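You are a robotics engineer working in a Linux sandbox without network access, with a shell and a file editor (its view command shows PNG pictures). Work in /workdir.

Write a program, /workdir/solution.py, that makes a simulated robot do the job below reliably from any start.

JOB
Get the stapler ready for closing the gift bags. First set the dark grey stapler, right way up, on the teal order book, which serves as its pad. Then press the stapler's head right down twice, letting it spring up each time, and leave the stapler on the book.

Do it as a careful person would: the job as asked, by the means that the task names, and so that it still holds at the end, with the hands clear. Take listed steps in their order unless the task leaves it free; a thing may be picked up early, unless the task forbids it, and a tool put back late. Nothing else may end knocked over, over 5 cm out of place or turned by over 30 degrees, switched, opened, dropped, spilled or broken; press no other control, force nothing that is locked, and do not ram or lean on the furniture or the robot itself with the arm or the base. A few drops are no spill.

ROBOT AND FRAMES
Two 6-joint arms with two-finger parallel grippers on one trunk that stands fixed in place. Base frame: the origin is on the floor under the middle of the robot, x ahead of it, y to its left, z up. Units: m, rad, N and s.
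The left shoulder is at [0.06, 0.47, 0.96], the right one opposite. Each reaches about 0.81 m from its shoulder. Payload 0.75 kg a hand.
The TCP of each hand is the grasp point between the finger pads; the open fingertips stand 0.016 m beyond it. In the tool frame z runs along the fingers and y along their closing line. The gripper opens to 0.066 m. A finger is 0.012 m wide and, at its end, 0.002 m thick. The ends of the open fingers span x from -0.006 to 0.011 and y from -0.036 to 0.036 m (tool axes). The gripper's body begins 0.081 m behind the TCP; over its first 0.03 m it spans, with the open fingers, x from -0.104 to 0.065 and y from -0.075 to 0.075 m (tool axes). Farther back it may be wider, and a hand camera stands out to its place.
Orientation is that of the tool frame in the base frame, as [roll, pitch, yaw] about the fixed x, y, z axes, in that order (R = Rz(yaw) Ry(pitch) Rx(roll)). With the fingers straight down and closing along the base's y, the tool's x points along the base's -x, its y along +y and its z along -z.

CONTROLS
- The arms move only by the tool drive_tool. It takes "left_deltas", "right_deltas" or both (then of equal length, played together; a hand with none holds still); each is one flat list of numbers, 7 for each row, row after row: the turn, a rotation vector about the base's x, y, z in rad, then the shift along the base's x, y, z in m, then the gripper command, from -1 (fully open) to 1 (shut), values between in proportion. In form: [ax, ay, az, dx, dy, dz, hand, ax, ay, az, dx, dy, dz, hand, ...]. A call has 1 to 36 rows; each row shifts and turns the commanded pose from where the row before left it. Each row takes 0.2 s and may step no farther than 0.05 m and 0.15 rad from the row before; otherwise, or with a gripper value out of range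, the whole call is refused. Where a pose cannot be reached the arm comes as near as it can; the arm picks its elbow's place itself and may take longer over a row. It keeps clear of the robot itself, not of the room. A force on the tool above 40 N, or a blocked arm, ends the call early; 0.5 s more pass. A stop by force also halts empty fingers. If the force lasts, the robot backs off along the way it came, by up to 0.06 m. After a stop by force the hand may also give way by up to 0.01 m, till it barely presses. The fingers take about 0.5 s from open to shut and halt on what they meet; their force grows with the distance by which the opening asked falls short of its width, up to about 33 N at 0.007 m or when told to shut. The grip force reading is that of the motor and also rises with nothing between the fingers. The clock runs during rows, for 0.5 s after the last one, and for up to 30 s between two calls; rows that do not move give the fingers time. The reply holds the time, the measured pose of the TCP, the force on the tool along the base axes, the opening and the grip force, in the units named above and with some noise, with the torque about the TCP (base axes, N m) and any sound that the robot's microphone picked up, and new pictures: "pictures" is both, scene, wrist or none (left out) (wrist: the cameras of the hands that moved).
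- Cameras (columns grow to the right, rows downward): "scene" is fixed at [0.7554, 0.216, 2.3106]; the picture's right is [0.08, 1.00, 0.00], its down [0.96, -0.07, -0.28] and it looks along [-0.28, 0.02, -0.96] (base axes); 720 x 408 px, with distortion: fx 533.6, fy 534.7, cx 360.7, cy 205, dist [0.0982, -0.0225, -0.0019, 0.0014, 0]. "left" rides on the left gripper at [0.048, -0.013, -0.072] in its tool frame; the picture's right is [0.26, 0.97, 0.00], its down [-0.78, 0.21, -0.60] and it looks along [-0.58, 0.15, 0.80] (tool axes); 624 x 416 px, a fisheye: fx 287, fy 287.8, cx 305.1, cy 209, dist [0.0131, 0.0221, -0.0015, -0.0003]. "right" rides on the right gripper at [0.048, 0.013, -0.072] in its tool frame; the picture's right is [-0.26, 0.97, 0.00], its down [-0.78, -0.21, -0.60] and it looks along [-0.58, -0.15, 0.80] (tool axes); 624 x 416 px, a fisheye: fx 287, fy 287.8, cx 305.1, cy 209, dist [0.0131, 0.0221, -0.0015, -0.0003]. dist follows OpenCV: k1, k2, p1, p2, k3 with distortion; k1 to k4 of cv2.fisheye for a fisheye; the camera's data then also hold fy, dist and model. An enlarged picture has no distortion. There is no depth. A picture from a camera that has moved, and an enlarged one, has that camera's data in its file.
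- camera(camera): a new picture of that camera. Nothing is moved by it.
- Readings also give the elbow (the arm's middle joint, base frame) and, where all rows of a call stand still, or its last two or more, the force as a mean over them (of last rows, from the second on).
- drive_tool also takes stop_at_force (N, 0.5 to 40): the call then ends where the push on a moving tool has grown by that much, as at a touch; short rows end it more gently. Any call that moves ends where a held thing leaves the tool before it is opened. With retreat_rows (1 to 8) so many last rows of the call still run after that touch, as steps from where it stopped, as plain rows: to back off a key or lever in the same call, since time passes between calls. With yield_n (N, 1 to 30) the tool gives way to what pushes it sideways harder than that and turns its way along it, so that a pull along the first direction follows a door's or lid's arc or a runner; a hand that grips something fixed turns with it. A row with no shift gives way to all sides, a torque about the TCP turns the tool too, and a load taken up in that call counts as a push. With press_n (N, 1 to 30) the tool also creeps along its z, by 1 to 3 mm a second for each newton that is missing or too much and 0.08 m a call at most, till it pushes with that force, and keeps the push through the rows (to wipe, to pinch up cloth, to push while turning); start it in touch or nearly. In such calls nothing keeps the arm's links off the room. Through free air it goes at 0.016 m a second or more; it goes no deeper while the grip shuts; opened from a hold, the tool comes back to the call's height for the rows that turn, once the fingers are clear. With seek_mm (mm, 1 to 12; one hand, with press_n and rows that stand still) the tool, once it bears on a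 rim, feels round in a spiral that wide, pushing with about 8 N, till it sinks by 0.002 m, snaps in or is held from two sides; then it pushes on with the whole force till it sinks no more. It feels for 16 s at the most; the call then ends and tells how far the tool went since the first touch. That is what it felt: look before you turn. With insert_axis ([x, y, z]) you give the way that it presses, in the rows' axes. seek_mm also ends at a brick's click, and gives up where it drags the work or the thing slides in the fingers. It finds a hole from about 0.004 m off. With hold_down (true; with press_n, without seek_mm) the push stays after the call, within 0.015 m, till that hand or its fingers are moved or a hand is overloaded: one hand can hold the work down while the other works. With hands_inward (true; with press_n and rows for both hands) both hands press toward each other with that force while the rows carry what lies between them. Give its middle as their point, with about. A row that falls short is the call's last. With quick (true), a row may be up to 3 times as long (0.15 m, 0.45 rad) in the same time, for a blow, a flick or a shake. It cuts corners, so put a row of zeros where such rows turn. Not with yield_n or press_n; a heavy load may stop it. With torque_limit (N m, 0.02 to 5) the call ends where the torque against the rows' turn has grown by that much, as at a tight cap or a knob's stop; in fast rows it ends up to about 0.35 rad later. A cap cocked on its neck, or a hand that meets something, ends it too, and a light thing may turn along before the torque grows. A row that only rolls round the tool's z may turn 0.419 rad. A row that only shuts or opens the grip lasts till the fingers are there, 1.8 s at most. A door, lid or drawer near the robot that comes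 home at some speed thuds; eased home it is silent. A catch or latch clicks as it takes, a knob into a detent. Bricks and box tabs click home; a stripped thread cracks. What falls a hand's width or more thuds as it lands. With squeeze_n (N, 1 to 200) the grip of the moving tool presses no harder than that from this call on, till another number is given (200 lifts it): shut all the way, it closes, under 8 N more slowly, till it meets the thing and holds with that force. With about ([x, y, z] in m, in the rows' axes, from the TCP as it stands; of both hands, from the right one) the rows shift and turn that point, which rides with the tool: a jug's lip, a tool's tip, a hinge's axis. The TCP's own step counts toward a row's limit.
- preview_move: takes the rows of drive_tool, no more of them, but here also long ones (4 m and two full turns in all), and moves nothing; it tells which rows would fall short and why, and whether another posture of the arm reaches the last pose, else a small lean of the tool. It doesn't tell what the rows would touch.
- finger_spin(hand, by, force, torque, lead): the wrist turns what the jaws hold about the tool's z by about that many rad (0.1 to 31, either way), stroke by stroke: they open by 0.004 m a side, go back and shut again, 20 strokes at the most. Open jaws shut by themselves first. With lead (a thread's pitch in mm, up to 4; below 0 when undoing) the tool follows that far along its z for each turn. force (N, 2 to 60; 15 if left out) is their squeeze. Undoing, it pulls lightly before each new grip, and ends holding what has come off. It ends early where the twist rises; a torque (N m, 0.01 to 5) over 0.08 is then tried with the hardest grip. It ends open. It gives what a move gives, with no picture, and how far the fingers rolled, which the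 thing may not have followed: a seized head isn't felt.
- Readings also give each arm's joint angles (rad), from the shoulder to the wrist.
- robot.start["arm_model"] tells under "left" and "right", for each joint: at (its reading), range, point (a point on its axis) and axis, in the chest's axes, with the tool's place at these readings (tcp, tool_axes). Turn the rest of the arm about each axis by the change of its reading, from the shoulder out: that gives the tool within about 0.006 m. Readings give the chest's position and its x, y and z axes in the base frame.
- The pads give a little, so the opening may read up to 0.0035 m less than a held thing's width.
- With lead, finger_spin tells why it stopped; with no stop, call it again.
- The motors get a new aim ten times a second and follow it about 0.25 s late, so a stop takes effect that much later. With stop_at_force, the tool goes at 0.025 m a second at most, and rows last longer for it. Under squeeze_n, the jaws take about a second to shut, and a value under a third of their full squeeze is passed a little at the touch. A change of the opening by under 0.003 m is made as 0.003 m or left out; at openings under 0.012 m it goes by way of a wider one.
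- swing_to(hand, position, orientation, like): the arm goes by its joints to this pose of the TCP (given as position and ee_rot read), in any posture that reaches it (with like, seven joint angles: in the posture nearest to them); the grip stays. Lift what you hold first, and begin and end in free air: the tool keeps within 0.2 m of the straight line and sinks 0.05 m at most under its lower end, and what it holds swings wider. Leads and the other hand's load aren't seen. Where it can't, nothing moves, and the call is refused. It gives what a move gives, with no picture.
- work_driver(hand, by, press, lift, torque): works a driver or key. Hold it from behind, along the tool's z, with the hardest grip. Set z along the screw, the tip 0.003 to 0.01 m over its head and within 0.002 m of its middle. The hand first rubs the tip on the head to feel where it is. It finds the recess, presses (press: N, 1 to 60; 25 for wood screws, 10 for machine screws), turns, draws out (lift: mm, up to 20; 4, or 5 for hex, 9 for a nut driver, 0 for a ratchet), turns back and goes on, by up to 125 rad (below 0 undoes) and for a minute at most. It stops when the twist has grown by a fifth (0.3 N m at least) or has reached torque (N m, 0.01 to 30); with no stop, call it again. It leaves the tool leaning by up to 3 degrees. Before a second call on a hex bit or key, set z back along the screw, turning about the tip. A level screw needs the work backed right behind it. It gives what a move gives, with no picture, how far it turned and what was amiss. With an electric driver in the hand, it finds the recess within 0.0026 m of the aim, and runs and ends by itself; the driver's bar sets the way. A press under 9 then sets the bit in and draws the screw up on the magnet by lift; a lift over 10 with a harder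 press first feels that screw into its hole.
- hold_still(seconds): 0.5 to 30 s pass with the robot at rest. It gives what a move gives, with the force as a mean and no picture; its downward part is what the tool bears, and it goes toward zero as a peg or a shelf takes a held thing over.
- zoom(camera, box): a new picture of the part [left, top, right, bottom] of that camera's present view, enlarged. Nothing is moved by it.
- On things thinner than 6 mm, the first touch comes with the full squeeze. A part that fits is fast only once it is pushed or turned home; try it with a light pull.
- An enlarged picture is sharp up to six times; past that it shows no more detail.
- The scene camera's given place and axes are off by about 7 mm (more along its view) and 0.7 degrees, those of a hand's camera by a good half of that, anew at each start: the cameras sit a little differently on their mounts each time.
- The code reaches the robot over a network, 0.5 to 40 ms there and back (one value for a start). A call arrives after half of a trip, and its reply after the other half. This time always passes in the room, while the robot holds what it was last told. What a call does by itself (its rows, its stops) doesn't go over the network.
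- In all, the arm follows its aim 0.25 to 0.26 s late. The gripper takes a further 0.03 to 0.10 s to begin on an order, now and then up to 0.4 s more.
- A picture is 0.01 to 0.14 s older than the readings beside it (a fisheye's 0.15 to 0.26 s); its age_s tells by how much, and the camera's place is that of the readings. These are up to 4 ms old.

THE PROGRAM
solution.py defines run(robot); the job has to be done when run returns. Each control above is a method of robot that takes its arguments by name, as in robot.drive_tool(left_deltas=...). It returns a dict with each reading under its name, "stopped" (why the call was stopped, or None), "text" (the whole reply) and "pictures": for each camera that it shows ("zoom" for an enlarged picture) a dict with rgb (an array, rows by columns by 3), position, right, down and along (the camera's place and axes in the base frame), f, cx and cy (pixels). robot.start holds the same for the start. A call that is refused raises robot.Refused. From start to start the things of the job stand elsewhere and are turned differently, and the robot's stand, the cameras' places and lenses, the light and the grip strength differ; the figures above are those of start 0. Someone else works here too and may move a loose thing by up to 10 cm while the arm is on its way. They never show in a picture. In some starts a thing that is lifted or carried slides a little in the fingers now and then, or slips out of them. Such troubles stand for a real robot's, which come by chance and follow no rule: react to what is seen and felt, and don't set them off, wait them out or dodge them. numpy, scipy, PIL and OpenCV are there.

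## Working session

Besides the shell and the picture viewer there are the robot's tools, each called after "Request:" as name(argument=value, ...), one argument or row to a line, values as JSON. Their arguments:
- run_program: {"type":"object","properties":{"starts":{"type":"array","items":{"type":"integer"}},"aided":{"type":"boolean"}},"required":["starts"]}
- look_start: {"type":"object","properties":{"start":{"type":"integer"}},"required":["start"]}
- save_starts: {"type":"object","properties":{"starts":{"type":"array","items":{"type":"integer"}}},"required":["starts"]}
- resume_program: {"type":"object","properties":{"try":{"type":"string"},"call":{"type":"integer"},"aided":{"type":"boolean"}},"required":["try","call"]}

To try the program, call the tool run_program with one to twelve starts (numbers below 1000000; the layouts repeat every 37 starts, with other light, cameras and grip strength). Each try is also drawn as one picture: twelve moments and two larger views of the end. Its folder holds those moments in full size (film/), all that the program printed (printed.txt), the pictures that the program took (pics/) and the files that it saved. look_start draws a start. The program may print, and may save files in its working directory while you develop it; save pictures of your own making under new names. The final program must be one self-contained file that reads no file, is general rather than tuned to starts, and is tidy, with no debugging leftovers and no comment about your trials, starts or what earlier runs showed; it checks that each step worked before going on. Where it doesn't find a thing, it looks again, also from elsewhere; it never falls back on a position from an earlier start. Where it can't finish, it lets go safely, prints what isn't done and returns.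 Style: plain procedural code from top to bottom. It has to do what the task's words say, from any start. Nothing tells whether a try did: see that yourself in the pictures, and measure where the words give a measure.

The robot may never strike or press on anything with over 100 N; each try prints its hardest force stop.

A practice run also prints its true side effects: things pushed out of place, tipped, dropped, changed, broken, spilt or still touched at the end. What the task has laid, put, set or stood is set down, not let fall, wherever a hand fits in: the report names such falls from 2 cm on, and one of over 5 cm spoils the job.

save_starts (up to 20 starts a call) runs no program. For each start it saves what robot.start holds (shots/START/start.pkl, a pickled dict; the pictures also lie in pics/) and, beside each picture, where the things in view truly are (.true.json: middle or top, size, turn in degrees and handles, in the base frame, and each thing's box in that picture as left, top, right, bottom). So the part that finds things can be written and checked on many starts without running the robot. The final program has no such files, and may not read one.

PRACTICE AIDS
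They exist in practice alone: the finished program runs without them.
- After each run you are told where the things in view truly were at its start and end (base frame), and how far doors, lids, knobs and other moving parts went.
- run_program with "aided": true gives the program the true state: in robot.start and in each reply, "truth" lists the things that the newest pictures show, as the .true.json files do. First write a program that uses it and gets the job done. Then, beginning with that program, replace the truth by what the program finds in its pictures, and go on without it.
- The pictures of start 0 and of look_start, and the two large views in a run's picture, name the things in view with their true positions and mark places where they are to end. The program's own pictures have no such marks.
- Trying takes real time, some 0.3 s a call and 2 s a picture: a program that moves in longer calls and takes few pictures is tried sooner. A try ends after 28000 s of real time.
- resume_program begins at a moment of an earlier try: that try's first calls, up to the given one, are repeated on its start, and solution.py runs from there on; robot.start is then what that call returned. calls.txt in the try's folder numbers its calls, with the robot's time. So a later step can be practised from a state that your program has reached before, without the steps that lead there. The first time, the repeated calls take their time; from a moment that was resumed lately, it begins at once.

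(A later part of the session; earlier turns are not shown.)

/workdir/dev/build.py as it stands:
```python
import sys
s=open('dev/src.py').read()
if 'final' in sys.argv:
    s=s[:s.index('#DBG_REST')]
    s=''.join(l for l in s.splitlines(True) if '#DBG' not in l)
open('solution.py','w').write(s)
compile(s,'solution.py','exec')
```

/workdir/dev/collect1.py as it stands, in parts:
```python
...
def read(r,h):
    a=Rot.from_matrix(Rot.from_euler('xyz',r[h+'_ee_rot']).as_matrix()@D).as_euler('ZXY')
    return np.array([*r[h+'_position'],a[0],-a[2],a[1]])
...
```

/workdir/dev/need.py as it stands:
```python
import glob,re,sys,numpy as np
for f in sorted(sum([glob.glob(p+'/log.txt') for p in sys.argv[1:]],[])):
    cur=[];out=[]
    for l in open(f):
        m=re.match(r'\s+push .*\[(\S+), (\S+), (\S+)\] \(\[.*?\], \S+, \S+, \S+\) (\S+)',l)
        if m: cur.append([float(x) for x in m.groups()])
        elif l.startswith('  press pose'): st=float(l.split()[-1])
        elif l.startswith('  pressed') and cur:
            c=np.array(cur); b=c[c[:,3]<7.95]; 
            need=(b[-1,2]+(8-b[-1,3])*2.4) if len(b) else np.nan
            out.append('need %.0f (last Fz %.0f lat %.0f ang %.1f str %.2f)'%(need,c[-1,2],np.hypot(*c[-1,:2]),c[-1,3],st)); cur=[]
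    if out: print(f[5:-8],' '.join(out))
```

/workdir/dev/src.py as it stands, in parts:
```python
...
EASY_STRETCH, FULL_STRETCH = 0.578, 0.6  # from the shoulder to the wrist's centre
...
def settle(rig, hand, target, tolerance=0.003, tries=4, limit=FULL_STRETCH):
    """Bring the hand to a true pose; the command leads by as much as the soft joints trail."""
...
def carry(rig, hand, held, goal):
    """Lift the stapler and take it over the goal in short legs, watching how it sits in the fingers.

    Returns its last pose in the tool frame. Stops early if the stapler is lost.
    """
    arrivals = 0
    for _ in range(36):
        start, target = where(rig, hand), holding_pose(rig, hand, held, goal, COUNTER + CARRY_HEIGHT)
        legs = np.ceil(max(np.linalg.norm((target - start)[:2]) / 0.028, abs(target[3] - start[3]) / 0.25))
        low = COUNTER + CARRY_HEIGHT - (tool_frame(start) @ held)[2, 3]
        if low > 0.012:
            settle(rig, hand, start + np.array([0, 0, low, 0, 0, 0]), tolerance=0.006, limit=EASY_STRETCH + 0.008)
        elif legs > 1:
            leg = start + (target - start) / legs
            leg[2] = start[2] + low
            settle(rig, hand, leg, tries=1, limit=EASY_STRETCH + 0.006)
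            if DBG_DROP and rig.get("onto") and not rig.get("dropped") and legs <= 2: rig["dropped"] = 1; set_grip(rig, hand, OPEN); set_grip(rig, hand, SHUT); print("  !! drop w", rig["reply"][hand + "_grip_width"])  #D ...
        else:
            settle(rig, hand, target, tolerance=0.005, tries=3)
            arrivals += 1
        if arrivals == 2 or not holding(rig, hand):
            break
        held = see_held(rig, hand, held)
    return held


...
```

```bash
cd /workdir; for s in 100 88 92; do echo == $s; awk '/right/ && /w 0.02|w 0.03/' runs/024_start$s/moves.txt | head -9 | cut -c1-170; done; echo; grep -v "push\|lower h" runs/024_start86/log.txt | cut -c1-170 | sed -n 1,50p
```

```text
== 100
83.8 right cmd [ 0.428  0.072  0.96   1.079  0.606 -0.008] err [-2.9 -4.5 -1.8  0.9 -0.8  1.2] F [-11.7, -17.8, 0.8] w 0.0283 str 0.563
84.7 right cmd [ 0.428  0.072  0.994  1.079  0.606 -0.008] err [-2.8 -3.6 -8.3  0.9 -0.9  1.4] F [-16.3, -23.7, -8.1] w 0.0283 str 0.574
85.6 right cmd [ 0.428  0.071  1.001  1.078  0.609 -0.011] err [ -1.6  -3.8 -10.7   0.6  -1.2   1.3] F [-8.1, -12.9, -4.5] w 0.0283 str 0.575
88.0 right cmd [ 0.439  0.048  1.003  1.058  0.611 -0.016] err [ -1.3  -1.3 -32.6   0.7  -3.1   1.3] F [20.4, 26.6, 2.5] w 0.0283 str 0.565
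90.5 right cmd [ 0.439  0.048  1.026  1.058  0.611 -0.016] err [ -1.7  -1.4 -29.3   1.   -2.9   1.4] F [-3.8, -5.6, -11.7] w 0.0283 str 0.573
92.8 right cmd [ 0.45   0.025  1.021  1.038  0.618 -0.023] err [ -0.3   0.5 -29.    0.8  -3.1   1.5] F [19.8, 25.7, 1.3] w 0.0283 str 0.562
95.1 right cmd [ 0.46   0.002  1.022  1.016  0.627 -0.029] err [  0.4   0.3 -26.5   0.9  -3.1   1.6] F [19.7, 22.7, 0.9] w 0.0283 str 0.552
97.5 right cmd [ 0.471 -0.022  1.019  0.995  0.635 -0.038] err [ -0.7   0.1 -26.    1.   -3.1   1.5] F [18.2, 19.7, 0.9] w 0.0283 str 0.539
99.8 right cmd [ 0.482 -0.045  1.019  0.982  0.641 -0.023] err [ -1.7   0.1 -26.    0.6  -2.9   1.5] F [18.6, 18.0, 0.9] w 0.0283 str 0.529
== 88
89.0 right cmd [ 0.371  0.09   0.955  1.223  0.502 -0.043] err [-2.3 -3.7  0.8  0.6 -0.7  1.1] F [-12.1, -23.3, 0.3] w 0.0282 str 0.570
89.9 right cmd [ 0.371  0.09   0.989  1.223  0.502 -0.043] err [-2.7 -3.3 -3.8  0.7 -1.1  1.2] F [-13.7, -24.7, -7.2] w 0.0282 str 0.581
92.2 right cmd [ 0.376  0.065  0.994  1.326  0.503 -0.043] err [ -1.8  -0.2 -28.7   0.6  -3.1   2.2] F [16.9, 27.4, 0.7] w 0.0282 str 0.569
94.5 right cmd [ 0.376  0.065  1.019  1.326  0.503 -0.043] err [ -3.2  -0.4 -26.7   0.9  -2.8   2.3] F [-1.7, -1.4, -9.4] w 0.0282 str 0.577
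96.7 right cmd [ 0.381  0.04   1.015  1.429  0.508 -0.046] err [ -1.2  -0.4 -26.4   0.4  -3.    2.5] F [17.9, 24.4, 1.8] w 0.0282 str 0.563
99.0 right cmd [ 0.385  0.014  1.017  1.532  0.513 -0.05 ] err [  0.1   0.4 -23.8   0.4  -2.3   2.8] F [15.4, 19.5, -1.2] w 0.0282 str 0.551
101.3 right cmd [ 0.39  -0.011  1.014  1.636  0.517 -0.055] err [ -0.    0.4 -21.8   0.5  -2.1   3.2] F [16.2, 18.9, -1.1] w 0.0282 str 0.540
103.6 right cmd [ 0.394 -0.037  1.012  1.739  0.519 -0.061] err [  0.2   0.7 -21.4   0.6  -1.5   3.3] F [16.7, 17.7, -0.5] w 0.0282 str 0.531
105.9 right cmd [ 0.398 -0.062  1.012  1.843  0.518 -0.068] err [  2.7   0.  -19.1   0.4  -1.    3.6] F [17.1, 16.6, -1.5] w 0.0282 str 0.526
== 92
75.1 right cmd [ 0.341  0.089  0.954  1.286  0.476 -0.015] err [-1.3 -3.   0.7  0.4 -0.4  1.5] F [-12.5, -22.4, 0.0] w 0.0284 str 0.562
76.0 right cmd [ 0.341  0.089  0.988  1.286  0.476 -0.015] err [-1.1 -2.3 -4.   0.5 -0.8  1.6] F [-13.5, -26.0, -8.4] w 0.0284 str 0.574
78.4 right cmd [ 0.346  0.063  0.992  1.324  0.477 -0.015] err [ -0.7   0.1 -27.2   0.6  -3.    2.1] F [15.8, 27.4, 0.7] w 0.0284 str 0.559
80.7 right cmd [ 0.346  0.063  1.016  1.324  0.477 -0.015] err [ -1.6   0.  -30.4   0.8  -3.1   2.4] F [-1.6, -0.4, -10.2] w 0.0284 str 0.566
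83.1 right cmd [ 0.351  0.036  1.018  1.363  0.485 -0.016] err [  0.4   0.3 -23.9   0.5  -2.7   2.3] F [15.3, 24.6, 2.6] w 0.0284 str 0.550
85.5 right cmd [ 0.356  0.009  1.013  1.402  0.491 -0.017] err [ -0.9  -0.4 -22.5   0.6  -2.8   2.4] F [16.0, 22.0, 0.4] w 0.0284 str 0.530
87.9 right cmd [ 0.36  -0.018  1.01   1.442  0.497 -0.019] err [  0.1   0.6 -19.2   0.3  -2.4   2.8] F [14.8, 19.3, 2.0] w 0.0284 str 0.514
90.3 right cmd [ 0.365 -0.044  1.007  1.482  0.502 -0.021] err [ -0.1   0.3 -17.7   0.6  -2.3   2.6] F [15.3, 18.1, 0.3] w 0.0284 str 0.498
92.7 right cmd [ 0.369 -0.071  1.006  1.52   0.506 -0.024] err [ -0.1  -0.2 -15.3   0.3  -1.6   2.9] F [13.7, 15.0, -2.2] w 0.0284 str 0.483

  v002 scene grey  -3.6  -4.5   7.6   1.0  -0.8  -5.7 sh 1.00 n 249 o 1.12 
  v003 scene teal  -4.7   5.1  13.7  -1.4  -0.1   4.4 sh 0.99 n 391 o 0.00 
survey margin -240.2 ([0.618, 0.209, 0.937], 94.0, 0, 0.92) -0.0 ([0.402, -0.029], -16.0) 3.9
  plan direct 0.59 ('left', (0, np.float64(0.6108652381980153), 0)) 6246
  plan relay 1.58 ('left', (0, np.float64(0.6108652381980153), 0)) [0.605 0.2   0.92  0.   ]
  v004 first      -10.0 -12.4  -5.6  -1.9  -2.9   0.6 sh 1.00 n 201 o 0.86 
  v005 again       -2.2   1.0   3.7  -0.3   0.8  -0.9 sh 0.97 n 186  
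  v006 again        1.6   1.7   2.7   2.6   0.6   0.2 sh 0.99 n 180  
  v007 again        0.6  -1.3   2.5  -1.7   1.4   0.0 sh 0.78 n 136  
  grasp err [-0.1 -0.2 -1.4  0.   1.8  1.5] [ 4. 37.  2.] 0.535
  v008 held         0.5   0.2   0.0   0.0  -0.3   0.2 sh 0.53 n 55  ([0.618, 0.209, 0.97], 94.0, 0, 0.953) -0.0 ([0.402, -0.029], -16.0)
  !! 28.6 ['stopped in row 3 (left hand): the held thing left the tool; the commanded pose is now the measured one'] stopped in row 3 (left hand): the held thing left the
The stapler slipped from the fingers; looking for it.
  slipped ([0.609, 0.194, 0.937], 84.0, 0, 0.92) -0.0 ([0.402, -0.029], -16.0) 0.0
  v011 scene grey   0.9  -3.9   5.4   0.6  -0.8  -5.5 sh 1.00 n 247 o 1.27 
  v012 scene teal  -4.7   5.1  13.9  -1.4  -0.1   4.4 sh 0.99 n 390 o 0.00 
survey margin -212.2 ([0.609, 0.194, 0.937], 84.0, 0, 0.92) -0.0 ([0.402, -0.029], -16.0) 36.1
  plan direct 0.56 ('left', (0, np.float64(0.6108652381980153), 0)) 6100
  plan relay 1.55 ('left', (0, np.float64(0.6108652381980153), 0)) [0.5925 0.2    0.92   0.    ]
  v013 first       -7.4 -15.6  -4.0  -2.7  -1.6  -0.1 sh 1.00 n 205 o 0.75 
  v014 again       -3.2  -0.2   4.8  -0.0   0.4   0.3 sh 0.99 n 194  
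  v015 again        9.3   2.3   2.2   3.6  -0.4   0.0 sh 0.91 n 165  
  v016 again       -3.5  -0.8   1.8  -1.2   0.9  -0.5 sh 0.69 n 122  
  grasp err [ 0.9 -0.4  0.6 -0.  -0.2 -0.5] [-6. 35. -0.] 0.536
  v017 held        -6.7  -0.9   2.4   0.4   2.0  -0.1 sh 0.73 n 68  ([0.611, 0.193, 0.967], 84.0, 1, 0.949) -0.0 ([0.402, -0.029], -16.0)
  v018 held         3.4   0.0  -0.5  -1.3  -0.2  -0.1 sh 0.83 n 83  ([0.595, 0.174, 0.969], 76.0, 0, 0.951) -0.0 ([0.402, -0.029], -16.0)
  !! 62.2 ['stopped in row 3 (left hand): the held thing left the tool; the commanded pose is now the measured one'] stopped in row 3 (left hand): the held thing left the
The stapler slipped from the fingers; looking for it.
  slipped ([0.582, 0.157, 0.937], 66.0, 0, 0.92) -0.0 ([0.402, -0.029], -16.0) 0.0
  !! 64.2 ['stopped in row 1 (left hand): the held thing left the tool; the commanded pose is now the measured one'] stopped in row 1 (left hand): the held thing left the
  v021 scene grey  -1.0   4.7   3.4   1.4   1.0 175.8 sh 1.00 n 245 o 1.28 
  v022 scene teal  -4.7   5.2  14.0  -1.4  -0.0   4.4 sh 0.99 n 391 o 0.00 
survey margin -167.8 ([0.582, 0.157, 0.937], 66.0, 0, 0.92) -0.0 ([0.402, -0.029], -16.0) 68.9
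  plan direct 0.56 ('left', (0, np.float64(0.6108652381980153), 0)) 5676
  plan relay 1.43 ('left', (0, np.float64(0.4886921905584123), 0)) [0.58       0.1625     0.92       5.75958653]
  v023 first       -1.5 -18.3  -0.4  -2.6  -1.0   0.2 sh 1.00 n 202 o 0.72 
  v024 again       -2.5  -0.3   3.1  -0.3   0.3   0.7 sh 0.99 n 192  
  v025 again       -1.9   0.1   1.5   0.6  -0.1   0.0 sh 0.99 n 183  
  v026 again        3.8   1.5   0.6   2.5   0.4   0.0 sh 0.82 n 141  
  v027 again        4.7   0.1   0.6   0.3   0.8  -0.2 sh 0.94 n 161  
  grasp err [-4.1  3.5 -0.3  0.2  1.3 -0.6] [-24.  36.  -1.] 0.522
  v028 held        -1.7  -1.1  -2.2  -1.9  -2.7   1.5 sh 0.75 n 86  ([0.584, 0.157, 0.974], 67.0, 1, 0.956) -0.0 ([0.402, -0.029], -16.0)
  v029 held         0.0   0.3   1.7  -0.2   2.9  -0.9 sh 0.81 n 86  ([0.567, 0.14, 0.974], 59.0, 0, 0.956) -0.0 ([0.402, -0.029], -16.0)
  v030 held        -3.1  -0.3   0.7  -0.2   0.2   1.1 sh 0.72 n 76  ([0.549, 0.121, 0.971], 50.0, 1, 0.954) -0.0 ([0.402, -0.029], -16.0)
  v031 held         2.7   0.0  -0.1   0.2   0.6  -0.5 sh 0.68 n 69  ([0.532, 0.102, 0.971], 42.0, 1, 0.953) -0.0 ([0.402, -0.029], -16.0)
  v032 held        -2.4   0.2  -0.4   0.8  -0.6  -0.5 sh 0.93 n 99  ([0.511, 0.085, 0.971], 33.0, 1, 0.953) -0.0 ([0.402, -0.029], -16.0)
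  v033 held         0.7   0.1  -0.8  -1.0  -0.9  -0.6 sh 0.99 n 111  ([0.492, 0.064, 0.982], 25.0, 1, 0.963) -0.0 ([0.402, -0.029], -16.0)
  v034 held         0.5   0.5  -1.8   1.1  -2.1  -0.1 sh 0.95 n 111  ([0.475, 0.046, 0.974], 17.0, 3, 0.952) -0.0 ([0.402, -0.029], -16.0)
  v035 held        -0.4  -0.2  -0.3  -0.5  -0.4  -0.3 sh 0.99 n 117  ([0.457, 0.027, 0.969], 8.0, 2, 0.949) -0.0 ([0.402, -0.029], -16.0)
  v036 held        -0.6  -0.0  -0.3  -0.2  -0.4  -0.3 sh 0.99 n 119  ([0.44, 0.007, 0.97], 0.0, 1, 0.952) -0.0 ([0.402, -0.029], -16.0)
```

```bash
cd /workdir; grep -h "  slipped" runs/0*/log.txt | cut -c1-120; grep -n -A4 "^62.2" runs/024_start86/moves.txt | cut -c1-170; grep -B1 -A3 "^59.[0-9]" runs/024_start86/moves.txt | cut -c1-170
```

```text
  slipped ([0.44, 0.214, 0.937], -171.0, 0, 0.92) -0.0 ([0.458, 0.043], 85.0) 0.0
  slipped ([0.444, 0.077, 0.937], -24.0, 0, 0.92) -0.0 ([0.414, -0.122], -67.0) 0.0
  slipped ([0.373, 0.047, 0.937], 3.0, 0, 0.92) -0.0 ([0.473, -0.044], -24.0) 0.0
  slipped ([0.374, 0.047, 0.937], 4.0, 0, 0.92) -0.0 ([0.473, -0.044], -24.0) 0.0
  slipped ([0.411, 0.102, 0.937], 105.0, 0, 0.92) -0.0 ([0.412, -0.135], -151.0) 0.0
  slipped ([0.416, -0.001, 0.937], -51.0, 0, 0.92) -0.0 ([0.458, -0.066], -57.0) 0.0
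  slipped ([0.453, -0.055, 0.945], -51.0, 60, 0.92) -0.0 ([0.483, -0.102], -55.0) 0.0
  slipped ([0.351, -0.083, 0.946], 162.0, 6, 0.92) -0.0 ([0.355, -0.184], -5.0) 0.0
  slipped ([0.355, -0.08, 0.946], 160.0, 6, 0.92) -0.0 ([0.355, -0.184], -5.0) 0.0
  slipped ([0.379, -0.005, 0.946], 75.0, 0, 0.929) -0.0 ([0.373, -0.039], 71.0) 0.0
  slipped ([0.453, 0.133, 0.942], 23.0, 4, 0.92) -0.0 ([0.473, -0.044], -24.0) 0.0
  slipped ([0.443, 0.118, 0.943], 17.0, 4, 0.92) -0.0 ([0.473, -0.044], -24.0) 0.0
  slipped ([0.409, 0.005, 0.937], -25.0, 0, 0.92) -0.0 ([0.476, -0.046], -25.0) 0.0
  slipped ([0.609, 0.194, 0.937], 84.0, 0, 0.92) -0.0 ([0.402, -0.029], -16.0) 0.0
  slipped ([0.582, 0.157, 0.937], 66.0, 0, 0.92) -0.0 ([0.402, -0.029], -16.0) 0.0
  slipped ([0.417, 0.112, 0.937], -49.0, 0, 0.92) -0.0 ([0.396, -0.052], 103.0) 0.0
29:62.2 left cmd [ 0.581  0.154  1.009 -0.386  0.672 -0.004] err [  3.4   0.3 -15.4   0.1  -1.4   0. ] F [1.5, -1.2, 0.5] w 0.0 str 0.530
30-64.2 left cmd [ 0.558  0.166  1.049 -0.385  0.648 -0.003] err [ 26.4 -11.4 -56.2   0.1  -0.1   0.1] F [4.0, -2.3, 2.5] w 0.0 str 0.529
31-65.3 left cmd [ 5.58e-01  1.66e-01  1.05e+00 -3.84e-01  6.48e-01 -1.00e-03] err [  3.7  -2.8 -12.9   0.2  -0.7   0.1] F [19.7, -12.9, 2.3] w 0.0 str 0.528
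32-68.9 left cmd [0.27 0.51 1.13 0.   0.   0.  ] err [ 4.4 -0.9 10.   0.2  0.8 -0.2] F [11.5, 0.8, 8.6] w 0.0655 str 0.437
33-74.5 left cmd [ 0.523  0.199  1.039 -0.422  0.611  0.   ] err [-4.   2.3  6.7  0.5  0.1 -0.4] F [-14.1, 9.9, -3.3] w 0.0655 str 0.486
```

```bash
cd /workdir; python3 - <<'EOF'
s=open('dev/src.py').read()
s=s.replace('''    arrivals = 0
    for _ in range(36):
''','''    arrivals, stride = 0, 0.01  # the first leg is the shortest, as the hand sags when the elbow starts to bend
    for _ in range(36):
''')
s=s.replace("np.linalg.norm((target - start)[:2]) / 0.028,","np.linalg.norm((target - start)[:2]) / stride,")
s=s.replace('''            settle(rig, hand, leg, tries=1, limit=EASY_STRETCH + 0.006)
''','''            settle(rig, hand, leg, tries=1, limit=EASY_STRETCH + 0.006)
            stride = 0.028
''')
open('dev/src.py','w').write(s)
EOF
python3 dev/build.py; grep -n "stride" solution.py
```

```text
743:    arrivals, stride = 0, 0.01  # the first leg is the shortest, as the hand sags when the elbow starts to bend
746:        legs = np.ceil(max(np.linalg.norm((target - start)[:2]) / stride, abs(target[3] - start[3]) / 0.25))
754:            stride = 0.028
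```

Request:
run_program(
  starts=[100,88,92,93,94,96,97,98,99,101,102,103],
  aided=true,
)

```text
start 100: the program ran to its end; ended at 187 s after 197 calls; force stops 0; side effects: none; picture: runs/025_start100/film.png
truly, at the start (base frame, m): dark grey stapler middle [0.426, 0.141, 0.937], turned -143.0 degrees; teal order book middle [0.501, -0.061, 0.924], turned -35.0 degrees; stapler head middle [0.424, 0.144, 0.952], turned to -0.0 degrees (shut 0.0, open 8.0); toy car middle [0.68, -0.12, 0.951], turned -70.0 degrees; pack of cards middle [0.69, 0.0, 0.929], turned -98.0 degrees
truly, at the end (base frame, m): dark grey stapler middle [0.504, -0.047, 0.946], turned -36.0 degrees; teal order book middle [0.501, -0.061, 0.924], turned -35.0 degrees; stapler head middle [0.501, -0.051, 0.961], turned to -0.0 degrees (shut 0.0, open 8.0)
truly, parts that move: stapler head turns from 0 (shut) to 8 (open) degrees: -0 at the start, -0 to 8 on the way, -0 at the end; top counter unit drawer slides from 0 (shut) to 455 (open) mm: 0 at the start, 0 to 0 on the way, 0 at the end
Done: the stapler stands on the book and its head was pressed twice.

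start 88: the program ran to its end; ended at 197 s after 201 calls; force stops 0; side effects: none; picture: runs/025_start88/film.png
truly, at the start (base frame, m): dark grey stapler middle [0.477, 0.087, 0.937], turned 108.0 degrees; teal order book middle [0.412, -0.135, 0.924], turned -151.0 degrees; stapler head middle [0.481, 0.088, 0.952], turned to -0.0 degrees (shut 0.0, open 8.0); wrapping paper sheet middle [0.606, 0.663, 0.92], its own corners [[0.404, 0.949, 0.92], [0.333, 0.444, 0.923], [0.808, 0.377, 0.92], [0.88, 0.882, 0.92]], 100% lying open; folded wrapping sheet middle [0.623, 0.71, 0.923], its own corners [[0.382, 0.738, 0.922], [0.38, 0.793, 0.921], [0.86, 0.807, 0.922], [0.862, 0.751, 0.922]], 47% lying open; wrapping paper sheet middle [0.635, 0.594, 0.921], its own corners [[0.383, 0.895, 0.92], [0.407, 0.276, 0.925], [0.887, 0.294, 0.92], [0.863, 0.913, 0.921]], 100% lying open; wrapping paper sheet middle [0.625, 0.562, 0.921], its own corners [[0.375, 0.864, 0.92], [0.396, 0.244, 0.92], [0.875, 0.26, 0.92], [0.855, 0.88, 0.921]], 100% lying open; wrapping paper sheet middle [0.659, 0.658, 0.92], its own corners [[0.472, 0.996, 0.923], [0.372, 0.399, 0.92], [0.846, 0.32, 0.92], [0.946, 0.917, 0.92]], 100% lying open; toy car middle [0.63, -0.17, 0.951], turned -70.0 degrees; pack of cards middle [0.64, -0.05, 0.929], turned -98.0 degrees
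truly, at the end (base frame, m): dark grey stapler middle [0.404, -0.123, 0.946], turned 28.0 degrees; teal order book middle [0.412, -0.135, 0.924], turned -151.0 degrees; stapler head middle [0.406, -0.126, 0.961], turned to -0.0 degrees (shut 0.0, open 8.0); wrapping paper sheet middle [0.625, 0.562, 0.921], its own corners [[0.375, 0.864, 0.92], [0.396, 0.244, 0.92], [0.875, 0.26, 0.92], [0.855, 0.88, 0.921]], 100% lying open; wrapping paper sheet middle [0.635, 0.594, 0.921], its own corners [[0.383, 0.895, 0.92], [0.407, 0.276, 0.925], [0.887, 0.294, 0.92], [0.863, 0.913, 0.921]], 100% lying open
truly, parts that move: stapler head turns from 0 (shut) to 8 (open) degrees: -0 at the start, -0 to 8 on the way, -0 at the end; top counter unit drawer slides from 0 (shut) to 455 (open) mm: 0 at the start, 0 to 0 on the way, 0 at the end
Done: the stapler stands on the book and its head was pressed twice.

start 92: the program ran to its end; ended at 185 s after 185 calls; force stops 2, the hardest at 45 N; side effects: none; picture: runs/025_start92/film.png
truly, at the start (base frame, m): dark grey stapler middle [0.387, 0.164, 0.937], turned 148.0 degrees; teal order book middle [0.375, -0.121, 0.924], turned -178.0 degrees; stapler head middle [0.389, 0.167, 0.952], turned to -0.0 degrees (shut 0.0, open 8.0); pack of cards middle [0.59, -0.05, 0.929], turned -98.0 degrees; toy car middle [0.58, -0.17, 0.951], turned -70.0 degrees
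truly, at the end (base frame, m): dark grey stapler middle [0.376, -0.117, 0.946], turned -177.0 degrees; teal order book middle [0.375, -0.121, 0.924], turned -178.0 degrees; stapler head middle [0.376, -0.113, 0.961], turned to -0.0 degrees (shut 0.0, open 8.0); wrapping paper sheet middle [0.575, 0.562, 0.921], its own corners [[0.325, 0.864, 0.92], [0.346, 0.244, 0.92], [0.825, 0.26, 0.92], [0.805, 0.88, 0.921]], 100% lying open; wrapping paper sheet middle [0.556, 0.663, 0.92], its own corners [[0.354, 0.949, 0.92], [0.283, 0.444, 0.923], [0.758, 0.377, 0.92], [0.83, 0.882, 0.92]], 100% lying open; wrapping paper sheet middle [0.585, 0.594, 0.921], its own corners [[0.333, 0.895, 0.92], [0.357, 0.276, 0.925], [0.837, 0.294, 0.92], [0.813, 0.913, 0.921]], 100% lying open; folded wrapping sheet middle [0.573, 0.71, 0.923], its own corners [[0.332, 0.738, 0.922], [0.33, 0.793, 0.921], [0.81, 0.807, 0.922], [0.812, 0.751, 0.922]], 47% lying open; wrapping paper sheet middle [0.609, 0.658, 0.92], its own corners [[0.422, 0.996, 0.923], [0.322, 0.399, 0.92], [0.796, 0.32, 0.92], [0.896, 0.917, 0.92]], 100% lying open
truly, parts that move: stapler head turns from 0 (shut) to 8 (open) degrees: -0 at the start, -0 to 8 on the way, -0 at the end
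Done: the stapler stands on the book and its head was pressed twice.

start 93: the program ran to its end; ended at 156 s after 149 calls; force stops 0; side effects: none; picture: runs/025_start93/film.png
truly, at the start (base frame, m): dark grey stapler middle [0.549, 0.134, 0.937], turned 168.0 degrees; teal order book middle [0.381, -0.01, 0.924], turned -52.0 degrees; stapler head middle [0.55, 0.138, 0.952], turned to -0.0 degrees (shut 0.0, open 8.0); toy car middle [0.58, -0.12, 0.951], turned -70.0 degrees; pack of cards middle [0.59, 0.0, 0.929], turned -98.0 degrees
truly, at the end (base frame, m): dark grey stapler middle [0.382, -0.009, 0.946], turned 140.0 degrees; teal order book middle [0.381, -0.01, 0.924], turned -52.0 degrees; stapler head middle [0.385, -0.006, 0.961], turned to -0.0 degrees (shut 0.0, open 8.0); wrapping paper sheet middle [0.575, 0.612, 0.921], its own corners [[0.325, 0.914, 0.92], [0.346, 0.294, 0.92], [0.825, 0.31, 0.92], [0.805, 0.93, 0.921]], 100% lying open; wrapping paper sheet middle [0.585, 0.644, 0.921], its own corners [[0.333, 0.945, 0.92], [0.357, 0.326, 0.925], [0.836, 0.344, 0.92], [0.813, 0.963, 0.921]], 100% lying open; folded wrapping sheet middle [0.573, 0.76, 0.923], its own corners [[0.332, 0.788, 0.922], [0.33, 0.843, 0.921], [0.81, 0.857, 0.922], [0.812, 0.801, 0.922]], 47% lying open; wrapping paper sheet middle [0.609, 0.708, 0.92], its own corners [[0.422, 1.046, 0.923], [0.322, 0.449, 0.92], [0.796, 0.37, 0.92], [0.895, 0.967, 0.92]], 100% lying open
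truly, parts that move: stapler head turns from 0 (shut) to 8 (open) degrees: -0 at the start, -0 to 8 on the way, -0 at the end
The stapler could not be taken where it had been seen; looking again.
Done: the stapler stands on the book and its head was pressed twice.

start 94: the program ran to its end; ended at 211 s after 204 calls; force stops 1, the hardest at 40 N; side effects: none; picture: runs/025_start94/film.png
truly, at the start (base frame, m): dark grey stapler middle [0.374, 0.203, 0.937], turned -145.0 degrees; teal order book middle [0.446, -0.034, 0.924], turned 109.0 degrees; stapler head middle [0.372, 0.206, 0.952], turned to -0.0 degrees (shut 0.0, open 8.0); pack of cards middle [0.64, 0.0, 0.929], turned -98.0 degrees
truly, at the end (base frame, m): dark grey stapler middle [0.432, -0.03, 0.946], turned -70.0 degrees; teal order book middle [0.446, -0.034, 0.924], turned 109.0 degrees; stapler head middle [0.429, -0.032, 0.961], turned to -0.0 degrees (shut 0.0, open 8.0); wrapping paper sheet middle [0.625, 0.612, 0.921], its own corners [[0.375, 0.914, 0.92], [0.396, 0.294, 0.92], [0.875, 0.31, 0.92], [0.855, 0.93, 0.921]], 100% lying open; wrapping paper sheet middle [0.635, 0.644, 0.921], its own corners [[0.383, 0.945, 0.92], [0.407, 0.326, 0.925], [0.886, 0.344, 0.92], [0.863, 0.963, 0.921]], 100% lying open; wrapping paper sheet middle [0.606, 0.713, 0.92], its own corners [[0.404, 0.999, 0.92], [0.333, 0.494, 0.923], [0.808, 0.427, 0.92], [0.879, 0.932, 0.92]], 100% lying open
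truly, parts that move: stapler head turns from 0 (shut) to 8 (open) degrees: -0 at the start, -0 to 8 on the way, -0 at the end
Done: the stapler stands on the book and its head was pressed twice.

start 96: the program ran to its end; ended at 127 s after 130 calls; force stops 0; side effects: none; picture: runs/025_start96/film.png
truly, at the start (base frame, m): dark grey stapler middle [0.566, 0.121, 0.937], turned -132.0 degrees; teal order book middle [0.415, -0.042, 0.924], turned 83.0 degrees; stapler head middle [0.563, 0.124, 0.952], turned to -0.0 degrees (shut 0.0, open 8.0); toy car middle [0.63, -0.17, 0.951], turned -70.0 degrees; pack of cards middle [0.64, -0.05, 0.929], turned -98.0 degrees
truly, at the end (base frame, m): dark grey stapler middle [0.411, -0.044, 0.946], turned -103.0 degrees; teal order book middle [0.415, -0.042, 0.924], turned 83.0 degrees; stapler head middle [0.407, -0.043, 0.961], turned to -0.0 degrees (shut 0.0, open 8.0); wrapping paper sheet middle [0.625, 0.562, 0.921], its own corners [[0.375, 0.864, 0.92], [0.396, 0.244, 0.92], [0.875, 0.26, 0.92], [0.855, 0.88, 0.921]], 100% lying open; wrapping paper sheet middle [0.606, 0.663, 0.92], its own corners [[0.404, 0.949, 0.92], [0.333, 0.444, 0.923], [0.808, 0.377, 0.92], [0.879, 0.882, 0.92]], 100% lying open; wrapping paper sheet middle [0.635, 0.594, 0.921], its own corners [[0.383, 0.895, 0.92], [0.407, 0.276, 0.925], [0.886, 0.294, 0.92], [0.863, 0.913, 0.921]], 100% lying open
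truly, parts that move: stapler head turns from 0 (shut) to 8 (open) degrees: -0 at the start, -0 to 8 on the way, -0 at the end; top counter unit drawer slides from 0 (shut) to 455 (open) mm: 0 at the start, 0 to 0 on the way, 0 at the end
Done: the stapler stands on the book and its head was pressed twice.

start 97: the program ran to its end; ended at 201 s after 199 calls; force stops 0; side effects: none; picture: runs/025_start97/film.png
truly, at the start (base frame, m): dark grey stapler middle [0.449, -0.008, 0.937], turned 85.0 degrees; teal order book middle [0.352, -0.133, 0.924], turned -67.0 degrees; stapler head middle [0.453, -0.008, 0.952], turned to -0.0 degrees (shut 0.0, open 8.0); toy car middle [0.58, -0.17, 0.951], turned -70.0 degrees; pack of cards middle [0.59, -0.05, 0.929], turned -98.0 degrees
truly, at the end (base frame, m): dark grey stapler middle [0.35, -0.135, 0.946], turned 111.0 degrees; teal order book middle [0.352, -0.133, 0.924], turned -67.0 degrees; stapler head middle [0.354, -0.134, 0.961], turned to -0.0 degrees (shut 0.0, open 8.0); wrapping paper sheet middle [0.575, 0.562, 0.921], its own corners [[0.325, 0.864, 0.92], [0.346, 0.244, 0.92], [0.825, 0.26, 0.92], [0.805, 0.88, 0.921]], 100% lying open; wrapping paper sheet middle [0.556, 0.663, 0.92], its own corners [[0.354, 0.949, 0.92], [0.283, 0.444, 0.923], [0.758, 0.377, 0.92], [0.83, 0.882, 0.92]], 100% lying open; wrapping paper sheet middle [0.585, 0.594, 0.921], its own corners [[0.333, 0.895, 0.92], [0.357, 0.276, 0.925], [0.837, 0.294, 0.92], [0.813, 0.913, 0.921]], 100% lying open; folded wrapping sheet middle [0.573, 0.71, 0.923], its own corners [[0.332, 0.738, 0.922], [0.33, 0.793, 0.921], [0.81, 0.807, 0.922], [0.812, 0.751, 0.922]], 47% lying open; wrapping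 paper sheet middle [0.609, 0.658, 0.92], its own corners [[0.422, 0.996, 0.923], [0.322, 0.399, 0.92], [0.796, 0.32, 0.92], [0.896, 0.917, 0.92]], 100% lying open
truly, parts that move: stapler head turns from 0 (shut) to 8 (open) degrees: -0 at the start, -0 to 8 on the way, -0 at the end; top counter unit drawer slides from 0 (shut) to 455 (open) mm: 0 at the start, 0 to 0 on the way, 0 at the end
The stapler could not be taken where it had been seen; looking again.
Done: the stapler stands on the book and its head was pressed twice.

start 98: the program ran to its end; ended at 186 s after 202 calls; force stops 0; side effects: none; picture: runs/025_start98/film.png
truly, at the start (base frame, m): dark grey stapler middle [0.485, 0.106, 0.937], turned 95.0 degrees; teal order book middle [0.447, -0.046, 0.924], turned 141.0 degrees; stapler head middle [0.489, 0.106, 0.952], turned to -0.0 degrees (shut 0.0, open 8.0); pack of cards middle [0.64, -0.15, 0.929], turned -98.0 degrees; toy car middle [0.63, -0.27, 0.951], turned -70.0 degrees
truly, at the end (base frame, m): dark grey stapler middle [0.455, -0.041, 0.946], turned -40.0 degrees; teal order book middle [0.447, -0.046, 0.924], turned 141.0 degrees; stapler head middle [0.453, -0.044, 0.961], turned to -0.0 degrees (shut 0.0, open 8.0); wrapping paper sheet middle [0.606, 0.563, 0.92], its own corners [[0.404, 0.849, 0.92], [0.333, 0.344, 0.923], [0.808, 0.277, 0.92], [0.879, 0.782, 0.92]], 100% lying open; wrapping paper sheet middle [0.625, 0.462, 0.921], its own corners [[0.375, 0.764, 0.92], [0.396, 0.144, 0.92], [0.875, 0.16, 0.92], [0.855, 0.78, 0.921]], 100% lying open; folded wrapping sheet middle [0.623, 0.61, 0.923], its own corners [[0.382, 0.638, 0.922], [0.38, 0.693, 0.921], [0.86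, 0.707, 0.922], [0.862, 0.651, 0.922]], 47% lying open; wrapping paper sheet middle [0.635, 0.494, 0.921], its own corners [[0.383, 0.795, 0.92], [0.407, 0.176, 0.925], [0.886, 0.194, 0.92], [0.863, 0.813, 0.921]], 100% lying open; wrapping paper sheet middle [0.659, 0.558, 0.92], its own corners [[0.472, 0.896, 0.923], [0.372, 0.299, 0.92], [0.846, 0.22, 0.92], [0.946, 0.817, 0.92]], 100% lying open
truly, parts that move: stapler head turns from 0 (shut) to 8 (open) degrees: -0 at the start, -0 to 8 on the way, -0 at the end; top counter unit drawer slides from 0 (shut) to 455 (open) mm: 0 at the start, 0 to 0 on the way, 0 at the end
Done: the stapler stands on the book and its head was pressed twice.

start 99: the program ran to its end; ended at 182 s after 179 calls; force stops 0; side effects: none; picture: runs/025_start99/film.png
truly, at the start (base frame, m): dark grey stapler middle [0.454, 0.102, 0.937], turned -77.0 degrees; teal order book middle [0.458, -0.066, 0.924], turned -57.0 degrees; stapler head middle [0.45, 0.101, 0.952], turned to -0.0 degrees (shut 0.0, open 8.0); pack of cards middle [0.64, -0.15, 0.929], turned -98.0 degrees; toy car middle [0.63, -0.27, 0.951], turned -70.0 degrees
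truly, at the end (base frame, m): dark grey stapler middle [0.453, -0.069, 0.946], turned -63.0 degrees; teal order book middle [0.458, -0.066, 0.924], turned -57.0 degrees; stapler head middle [0.45, -0.071, 0.961], turned to -0.0 degrees (shut 0.0, open 8.0); wrapping paper sheet middle [0.606, 0.563, 0.92], its own corners [[0.404, 0.849, 0.92], [0.333, 0.344, 0.923], [0.808, 0.277, 0.92], [0.879, 0.782, 0.92]], 100% lying open; wrapping paper sheet middle [0.625, 0.462, 0.921], its own corners [[0.375, 0.764, 0.92], [0.396, 0.144, 0.92], [0.875, 0.16, 0.92], [0.855, 0.78, 0.921]], 100% lying open; folded wrapping sheet middle [0.623, 0.61, 0.923], its own corners [[0.382, 0.638, 0.922], [0.38, 0.693, 0.921], [0.86, 0.707, 0.922], [0.862, 0.651, 0.922]], 47% lying open; wrapping paper sheet middle [0.635, 0.494, 0.921], its own corners [[0.383, 0.795, 0.92], [0.407, 0.176, 0.925], [0.886, 0.194, 0.92], [0.863, 0.813, 0.921]], 100% lying open; wrapping paper sheet middle [0.659, 0.558, 0.92], its own corners [[0.472, 0.896, 0.923], [0.372, 0.299, 0.92], [0.846, 0.22, 0.92], [0.945, 0.817, 0.92]], 100% lying open
truly, parts that move: stapler head turns from 0 (shut) to 8 (open) degrees: -0 at the start, -0 to 8 on the way, -0 at the end; top counter unit drawer slides from 0 (shut) to 455 (open) mm: 0 at the start, 0 to 0 on the way, 0 at the end
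The stapler could not be taken where it had been seen; looking again.
Done: the stapler stands on the book and its head was pressed twice.

start 101: the program ran to its end; ended at 138 s after 136 calls; force stops 1, the hardest at 46 N; side effects: none; picture: runs/025_start101/film.png
truly, at the start (base frame, m): dark grey stapler middle [0.487, -0.045, 0.937], turned -161.0 degrees; teal order book middle [0.419, -0.203, 0.924], turned 88.0 degrees; stapler head middle [0.486, -0.041, 0.952], turned to -0.0 degrees (shut 0.0, open 8.0); toy car middle [0.63, -0.27, 0.951], turned -70.0 degrees; pack of cards middle [0.64, -0.15, 0.929], turned -98.0 degrees
truly, at the end (base frame, m): dark grey stapler middle [0.422, -0.203, 0.946], turned 90.0 degrees; teal order book middle [0.419, -0.203, 0.924], turned 89.0 degrees; stapler head middle [0.426, -0.203, 0.961], turned to -0.0 degrees (shut 0.0, open 8.0); wrapping paper sheet middle [0.606, 0.563, 0.92], its own corners [[0.404, 0.849, 0.92], [0.333, 0.344, 0.923], [0.808, 0.277, 0.92], [0.879, 0.782, 0.92]], 100% lying open; wrapping paper sheet middle [0.625, 0.462, 0.921], its own corners [[0.375, 0.764, 0.92], [0.396, 0.144, 0.92], [0.875, 0.16, 0.92], [0.855, 0.78, 0.921]], 100% lying open; folded wrapping sheet middle [0.623, 0.61, 0.923], its own corners [[0.382, 0.638, 0.922], [0.38, 0.693, 0.921], [0.86, 0.707, 0.922], [0.862, 0.651, 0.922]], 47% lying open; wrapping paper sheet middle [0.635, 0.494, 0.921], its own corners [[0.383, 0.795, 0.92], [0.407, 0.176, 0.925], [0.886, 0.194, 0.92], [0.863, 0.813, 0.921]], 100% lying open; wrapping paper sheet middle [0.659, 0.558, 0.92], its own corners [[0.472, 0.896, 0.923], [0.372, 0.299, 0.92], [0.846, 0.22, 0.92], [0.945, 0.817, 0.92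]], 100% lying open
truly, parts that move: stapler head turns from 0 (shut) to 8 (open) degrees: -0 at the start, -0 to 8 on the way, -0 at the end; top counter unit drawer slides from 0 (shut) to 455 (open) mm: 0 at the start, 0 to 0 on the way, 0 at the end
Done: the stapler stands on the book and its head was pressed twice.

start 102: the program ran to its end; ended at 180 s after 188 calls; force stops 0; side effects: none; picture: runs/025_start102/film.png
truly, at the start (base frame, m): dark grey stapler middle [0.52, 0.093, 0.937], turned -142.0 degrees; teal order book middle [0.355, -0.184, 0.924], turned -5.0 degrees; stapler head middle [0.518, 0.096, 0.952], turned to -0.0 degrees (shut 0.0, open 8.0); pack of cards middle [0.59, -0.1, 0.929], turned -98.0 degrees; toy car middle [0.58, -0.22, 0.951], turned -70.0 degrees
truly, at the end (base frame, m): dark grey stapler middle [0.353, -0.185, 0.946], turned 175.0 degrees; teal order book middle [0.355, -0.184, 0.924], turned -5.0 degrees; stapler head middle [0.353, -0.181, 0.961], turned to -0.0 degrees (shut 0.0, open 8.0); wrapping paper sheet middle [0.556, 0.613, 0.92], its own corners [[0.354, 0.899, 0.92], [0.283, 0.394, 0.923], [0.758, 0.327, 0.92], [0.829, 0.832, 0.92]], 100% lying open; wrapping paper sheet middle [0.575, 0.512, 0.921], its own corners [[0.325, 0.814, 0.92], [0.346, 0.194, 0.92], [0.825, 0.21, 0.92], [0.805, 0.83, 0.921]], 100% lying open; wrapping paper sheet middle [0.585, 0.544, 0.921], its own corners [[0.333, 0.845, 0.92], [0.357, 0.226, 0.925], [0.836, 0.244, 0.92], [0.813, 0.863, 0.921]], 100% lying open; folded wrapping sheet middle [0.573, 0.66, 0.923], its own corners [[0.332, 0.688, 0.922], [0.33, 0.743, 0.921], [0.81, 0.757, 0.922], [0.812, 0.701, 0.922]],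 47% lying open; wrapping paper sheet middle [0.609, 0.608, 0.92], its own corners [[0.422, 0.946, 0.923], [0.322, 0.349, 0.92], [0.796, 0.27, 0.92], [0.895, 0.867, 0.92]], 100% lying open
truly, parts that move: stapler head turns from 0 (shut) to 8 (open) degrees: -0 at the start, -0 to 8 on the way, -0 at the end
Done: the stapler stands on the book and its head was pressed twice.

start 103: the program ran to its end; ended at 129 s after 131 calls; force stops 0; side effects: none; picture: runs/025_start103/film.png
truly, at the start (base frame, m): dark grey stapler middle [0.555, 0.165, 0.937], turned 150.0 degrees; teal order book middle [0.439, -0.096, 0.924], turned -127.0 degrees; stapler head middle [0.557, 0.168, 0.952], turned to -0.0 degrees (shut 0.0, open 8.0); wrapping paper sheet middle [0.606, 0.663, 0.92], its own corners [[0.404, 0.949, 0.92], [0.333, 0.444, 0.923], [0.808, 0.377, 0.92], [0.879, 0.882, 0.92]], 100% lying open; folded wrapping sheet middle [0.623, 0.71, 0.923], its own corners [[0.382, 0.738, 0.922], [0.38, 0.793, 0.921], [0.86, 0.807, 0.922], [0.862, 0.751, 0.922]], 47% lying open; toy car middle [0.63, -0.17, 0.951], turned -70.0 degrees; pack of cards middle [0.64, -0.05, 0.929], turned -98.0 degrees; wrapping paper sheet middle [0.635, 0.594, 0.921], its own corners [[0.383, 0.895, 0.92], [0.407, 0.276, 0.925], [0.886, 0.294, 0.92], [0.863, 0.913, 0.921]], 100% lying open; wrapping paper sheet middle [0.659, 0.658, 0.92], its own corners [[0.472, 0.996, 0.923], [0.372, 0.399, 0.92], [0.846, 0.32, 0.92], [0.945, 0.917, 0.92]], 100% lying open; wrapping paper sheet middle [0.625, 0.562, 0.921], its own corners [[0.375, 0.864, 0.92], [0.396, 0.244, 0.92], [0.875, 0.26, 0.92], [0.855, 0.88, 0.921]], 100% lying open
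truly, at the end (base frame, m): dark grey stapler middle [0.436, -0.085, 0.946], turned -123.0 degrees; teal order book middle [0.439, -0.096, 0.924], turned -127.0 degrees; stapler head middle [0.432, -0.083, 0.961], turned to -0.0 degrees (shut 0.0, open 8.0); wrapping paper sheet middle [0.625, 0.562, 0.921], its own corners [[0.375, 0.864, 0.92], [0.396, 0.244, 0.92], [0.875, 0.26, 0.92], [0.855, 0.88, 0.921]], 100% lying open; wrapping paper sheet middle [0.606, 0.663, 0.92], its own corners [[0.404, 0.949, 0.92], [0.333, 0.444, 0.923], [0.808, 0.377, 0.92], [0.879, 0.882, 0.92]], 100% lying open; wrapping paper sheet middle [0.635, 0.594, 0.921], its own corners [[0.383, 0.895, 0.92], [0.407, 0.276, 0.925], [0.886, 0.294, 0.92], [0.863, 0.913, 0.921]], 100% lying open
truly, parts that move: stapler head turns from 0 (shut) to 8 (open) degrees: -0 at the start, -0 to 8 on the way, -0 at the end; top counter unit drawer slides from 0 (shut) to 455 (open) mm: 0 at the start, 0 to 0 on the way, 0 at the end
Done: the stapler stands on the book and its head was pressed twice.
```

```bash
cd /workdir; cat > dev/chk.sh <<'EOF'
R=$1
python3 dev/need.py "runs/$R*"; for f in runs/$R*/log.txt; do echo -n "${f:9:8} "; grep " held " $f | sed -E 's/.*\], [-0-9.]+, ([0-9]+), (0\.[0-9]+)\).*/\2 \1/' | awk '{printf "%d/%d ", ($1-0.92)*1000+0.5, $2}'; echo; done
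grep "  pressed\|!!" runs/$R*/log.txt | grep -v "give -\?0.0. went True" | cut -c10-170
grep -B1 "could not be taken\|not confirm" runs/$R*/log.txt | grep v0 | cut -c10-150
EOF
bash dev/chk.sh 025; grep -B3 -A3 "stopped\|passed its" runs/025_start94/log.txt | cut -c1-200
```

```text
025_start100 need nan (last Fz 33 lat 8 ang 8.0 str 0.50) need nan (last Fz 31 lat 13 ang 8.0 str 0.52)
025_start101 need 34 (last Fz 38 lat 12 ang 8.0 str 0.50) need 34 (last Fz 36 lat 12 ang 8.0 str 0.50)
025_start102 need 28 (last Fz 35 lat 8 ang 8.0 str 0.50) need nan (last Fz 36 lat 10 ang 8.0 str 0.50)
025_start103 need nan (last Fz 34 lat 9 ang 8.0 str 0.50) need nan (last Fz 33 lat 10 ang 8.0 str 0.50)
025_start88 need nan (last Fz 36 lat 7 ang 8.0 str 0.50) need nan (last Fz 37 lat 6 ang 8.0 str 0.50)
025_start92 need 31 (last Fz 37 lat 10 ang 8.0 str 0.49) need 32 (last Fz 32 lat 9 ang 7.9 str 0.49)
025_start93 need nan (last Fz 32 lat 13 ang 8.0 str 0.53) need nan (last Fz 32 lat 12 ang 8.0 str 0.53)
025_start94 need 33 (last Fz 34 lat 6 ang 8.0 str 0.50) need 32 (last Fz 35 lat 11 ang 8.0 str 0.50)
025_start96 need 31 (last Fz 34 lat 12 ang 8.0 str 0.50) need 31 (last Fz 35 lat 10 ang 8.0 str 0.50)
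025_start97 need nan (last Fz 36 lat 10 ang 8.0 str 0.50) need nan (last Fz 35 lat 10 ang 8.0 str 0.50)
025_start98 need 33 (last Fz 36 lat 8 ang 8.0 str 0.50) need 33 (last Fz 35 lat 6 ang 8.0 str 0.50)
025_start99 need nan (last Fz 35 lat 13 ang 8.0 str 0.50) need nan (last Fz 34 lat 11 ang 8.0 str 0.50)
start100 29/0 47/3 42/5 31/6 28/7 29/8 29/9 29/9 29/9 30/0 20/1 32/1 18/2 27/3 37/2 35/2 33/1 35/1 34/3 
start101 34/0 40/0 37/1 36/1 32/1 35/1 33/1 32/2 27/2 25/5 
start102 29/0 26/1 11/3 29/3 28/3 28/3 28/2 27/2 29/2 35/1 35/1 38/0 38/1 37/1 36/1 36/1 36/1 36/1 37/1 
start103 39/1 32/1 32/2 33/2 32/2 31/3 32/3 41/3 52/4 35/4 35/4 34/4 
start88/ 31/0 18/2 26/2 33/3 27/4 24/5 24/6 27/6 32/6 39/6 31/5 28/0 19/1 33/1 20/2 37/2 36/2 34/2 35/3 32/4 33/4 33/4 
start92/ 34/0 41/0 44/1 34/0 33/1 30/0 10/2 32/2 28/2 34/2 35/2 33/1 35/1 34/1 35/1 33/1 
start93/ 34/1 37/1 33/2 35/2 37/1 38/1 35/0 37/1 36/2 38/3 
start94/ 37/1 40/2 35/3 29/3 29/2 28/2 29/2 28/1 29/1 29/2 28/1 28/1 4/3 31/3 33/2 33/2 33/1 34/0 
start96/ 30/1 36/0 33/0 33/1 35/1 42/0 35/1 28/2 28/2 25/4 
start97/ 28/1 28/1 27/1 36/0 33/1 32/3 31/5 34/0 10/2 32/2 33/1 35/0 37/1 36/2 35/3 
start98/ 32/0 22/1 34/1 34/1 34/1 35/2 34/2 33/2 34/1 27/1 35/0 34/0 35/1 34/1 35/1 36/1 35/1 
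start99/ 31/0 40/1 43/1 31/1 28/0 5/3 33/2 29/2 36/1 36/1 33/7 
start101/log.txt:  pressed sunk 15.8 give 0.10 went True touch 16.1
start101/log.txt:  !! 119.6 ['stopped in row 1 (right hand): the force on the tool passed its limit at 46 N (the readings are from after the stop); the commanded
start101/log.txt:  pressed sunk 15.5 give 0.19 went True touch 17.0
start92/log.txt:  !! 146.2 ['stopped in row 1 (right hand): the force on the tool passed its limit at 45 N (the readings are from after the stop); the commanded 
start92/log.txt:  pressed sunk 15.8 give 0.12 went True touch 10.9
start92/log.txt:  !! 168.4 ['stopped in row 3 (right hand): the force on the tool passed its limit at 40 N (the readings are from after the stop); the commanded 
start92/log.txt:  pressed sunk 14.9 give 0.22 went False touch 8.7
start94/log.txt:  !! 111.1 ['stopped in row 1 (right hand): the force on the tool passed its limit at 40 N (the readings are from after the stop); the commanded 
start93/log.txt-  v007 again       -0.0   0.0   0.0   0.0   0.0   0.0 sh 0.00 n 0  
start97/log.txt-  v005 again       -2.5  -2.5  -2.0  -0.0   0.4  -0.1 sh 0.06 n 11  
start99/log.txt-  v017 again        4.0   6.4  -2.9   0.2   0.1  -3.9 sh 0.27 n 47  
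  v029 again       -0.4   0.1   0.6  -1.2   0.8   0.2 sh 0.96 n 143  
  grasp err [-0.1 -2.9 -1.8 -0.1 -1.4 -1.3] [59. 34. -1.] 0.578
  v030 held        -0.9   1.2  -0.0   0.3  -0.4  -0.2 sh 0.94 n 99  ([0.403, 0.101, 0.966], -30.0, 1, 0.948) -0.0 ([0.446, -0.034], 109.0)
  !! 111.1 ['stopped in row 1 (right hand): the force on the tool passed its limit at 40 N (the readings are from after the stop); the commanded pose is now the measured one'] stopped in row 1 (right 
  v031 held        -1.0   0.0  -0.2   0.0  -0.0  -0.0 sh 0.92 n 97  ([0.402, 0.095, 0.967], -31.0, 1, 0.948) -0.0 ([0.446, -0.034], 109.0)
  v032 held        -1.3   0.0  -0.2   0.0   0.2   0.0 sh 0.92 n 98  ([0.409, 0.073, 0.946], -39.0, 3, 0.924) -0.0 ([0.446, -0.034], 109.0)
  v033 held        -0.9  -0.0  -0.1   0.1  -0.1  -0.0 sh 0.92 n 98  ([0.409, 0.073, 0.972], -39.0, 3, 0.951) -0.0 ([0.446, -0.034], 109.0)
```

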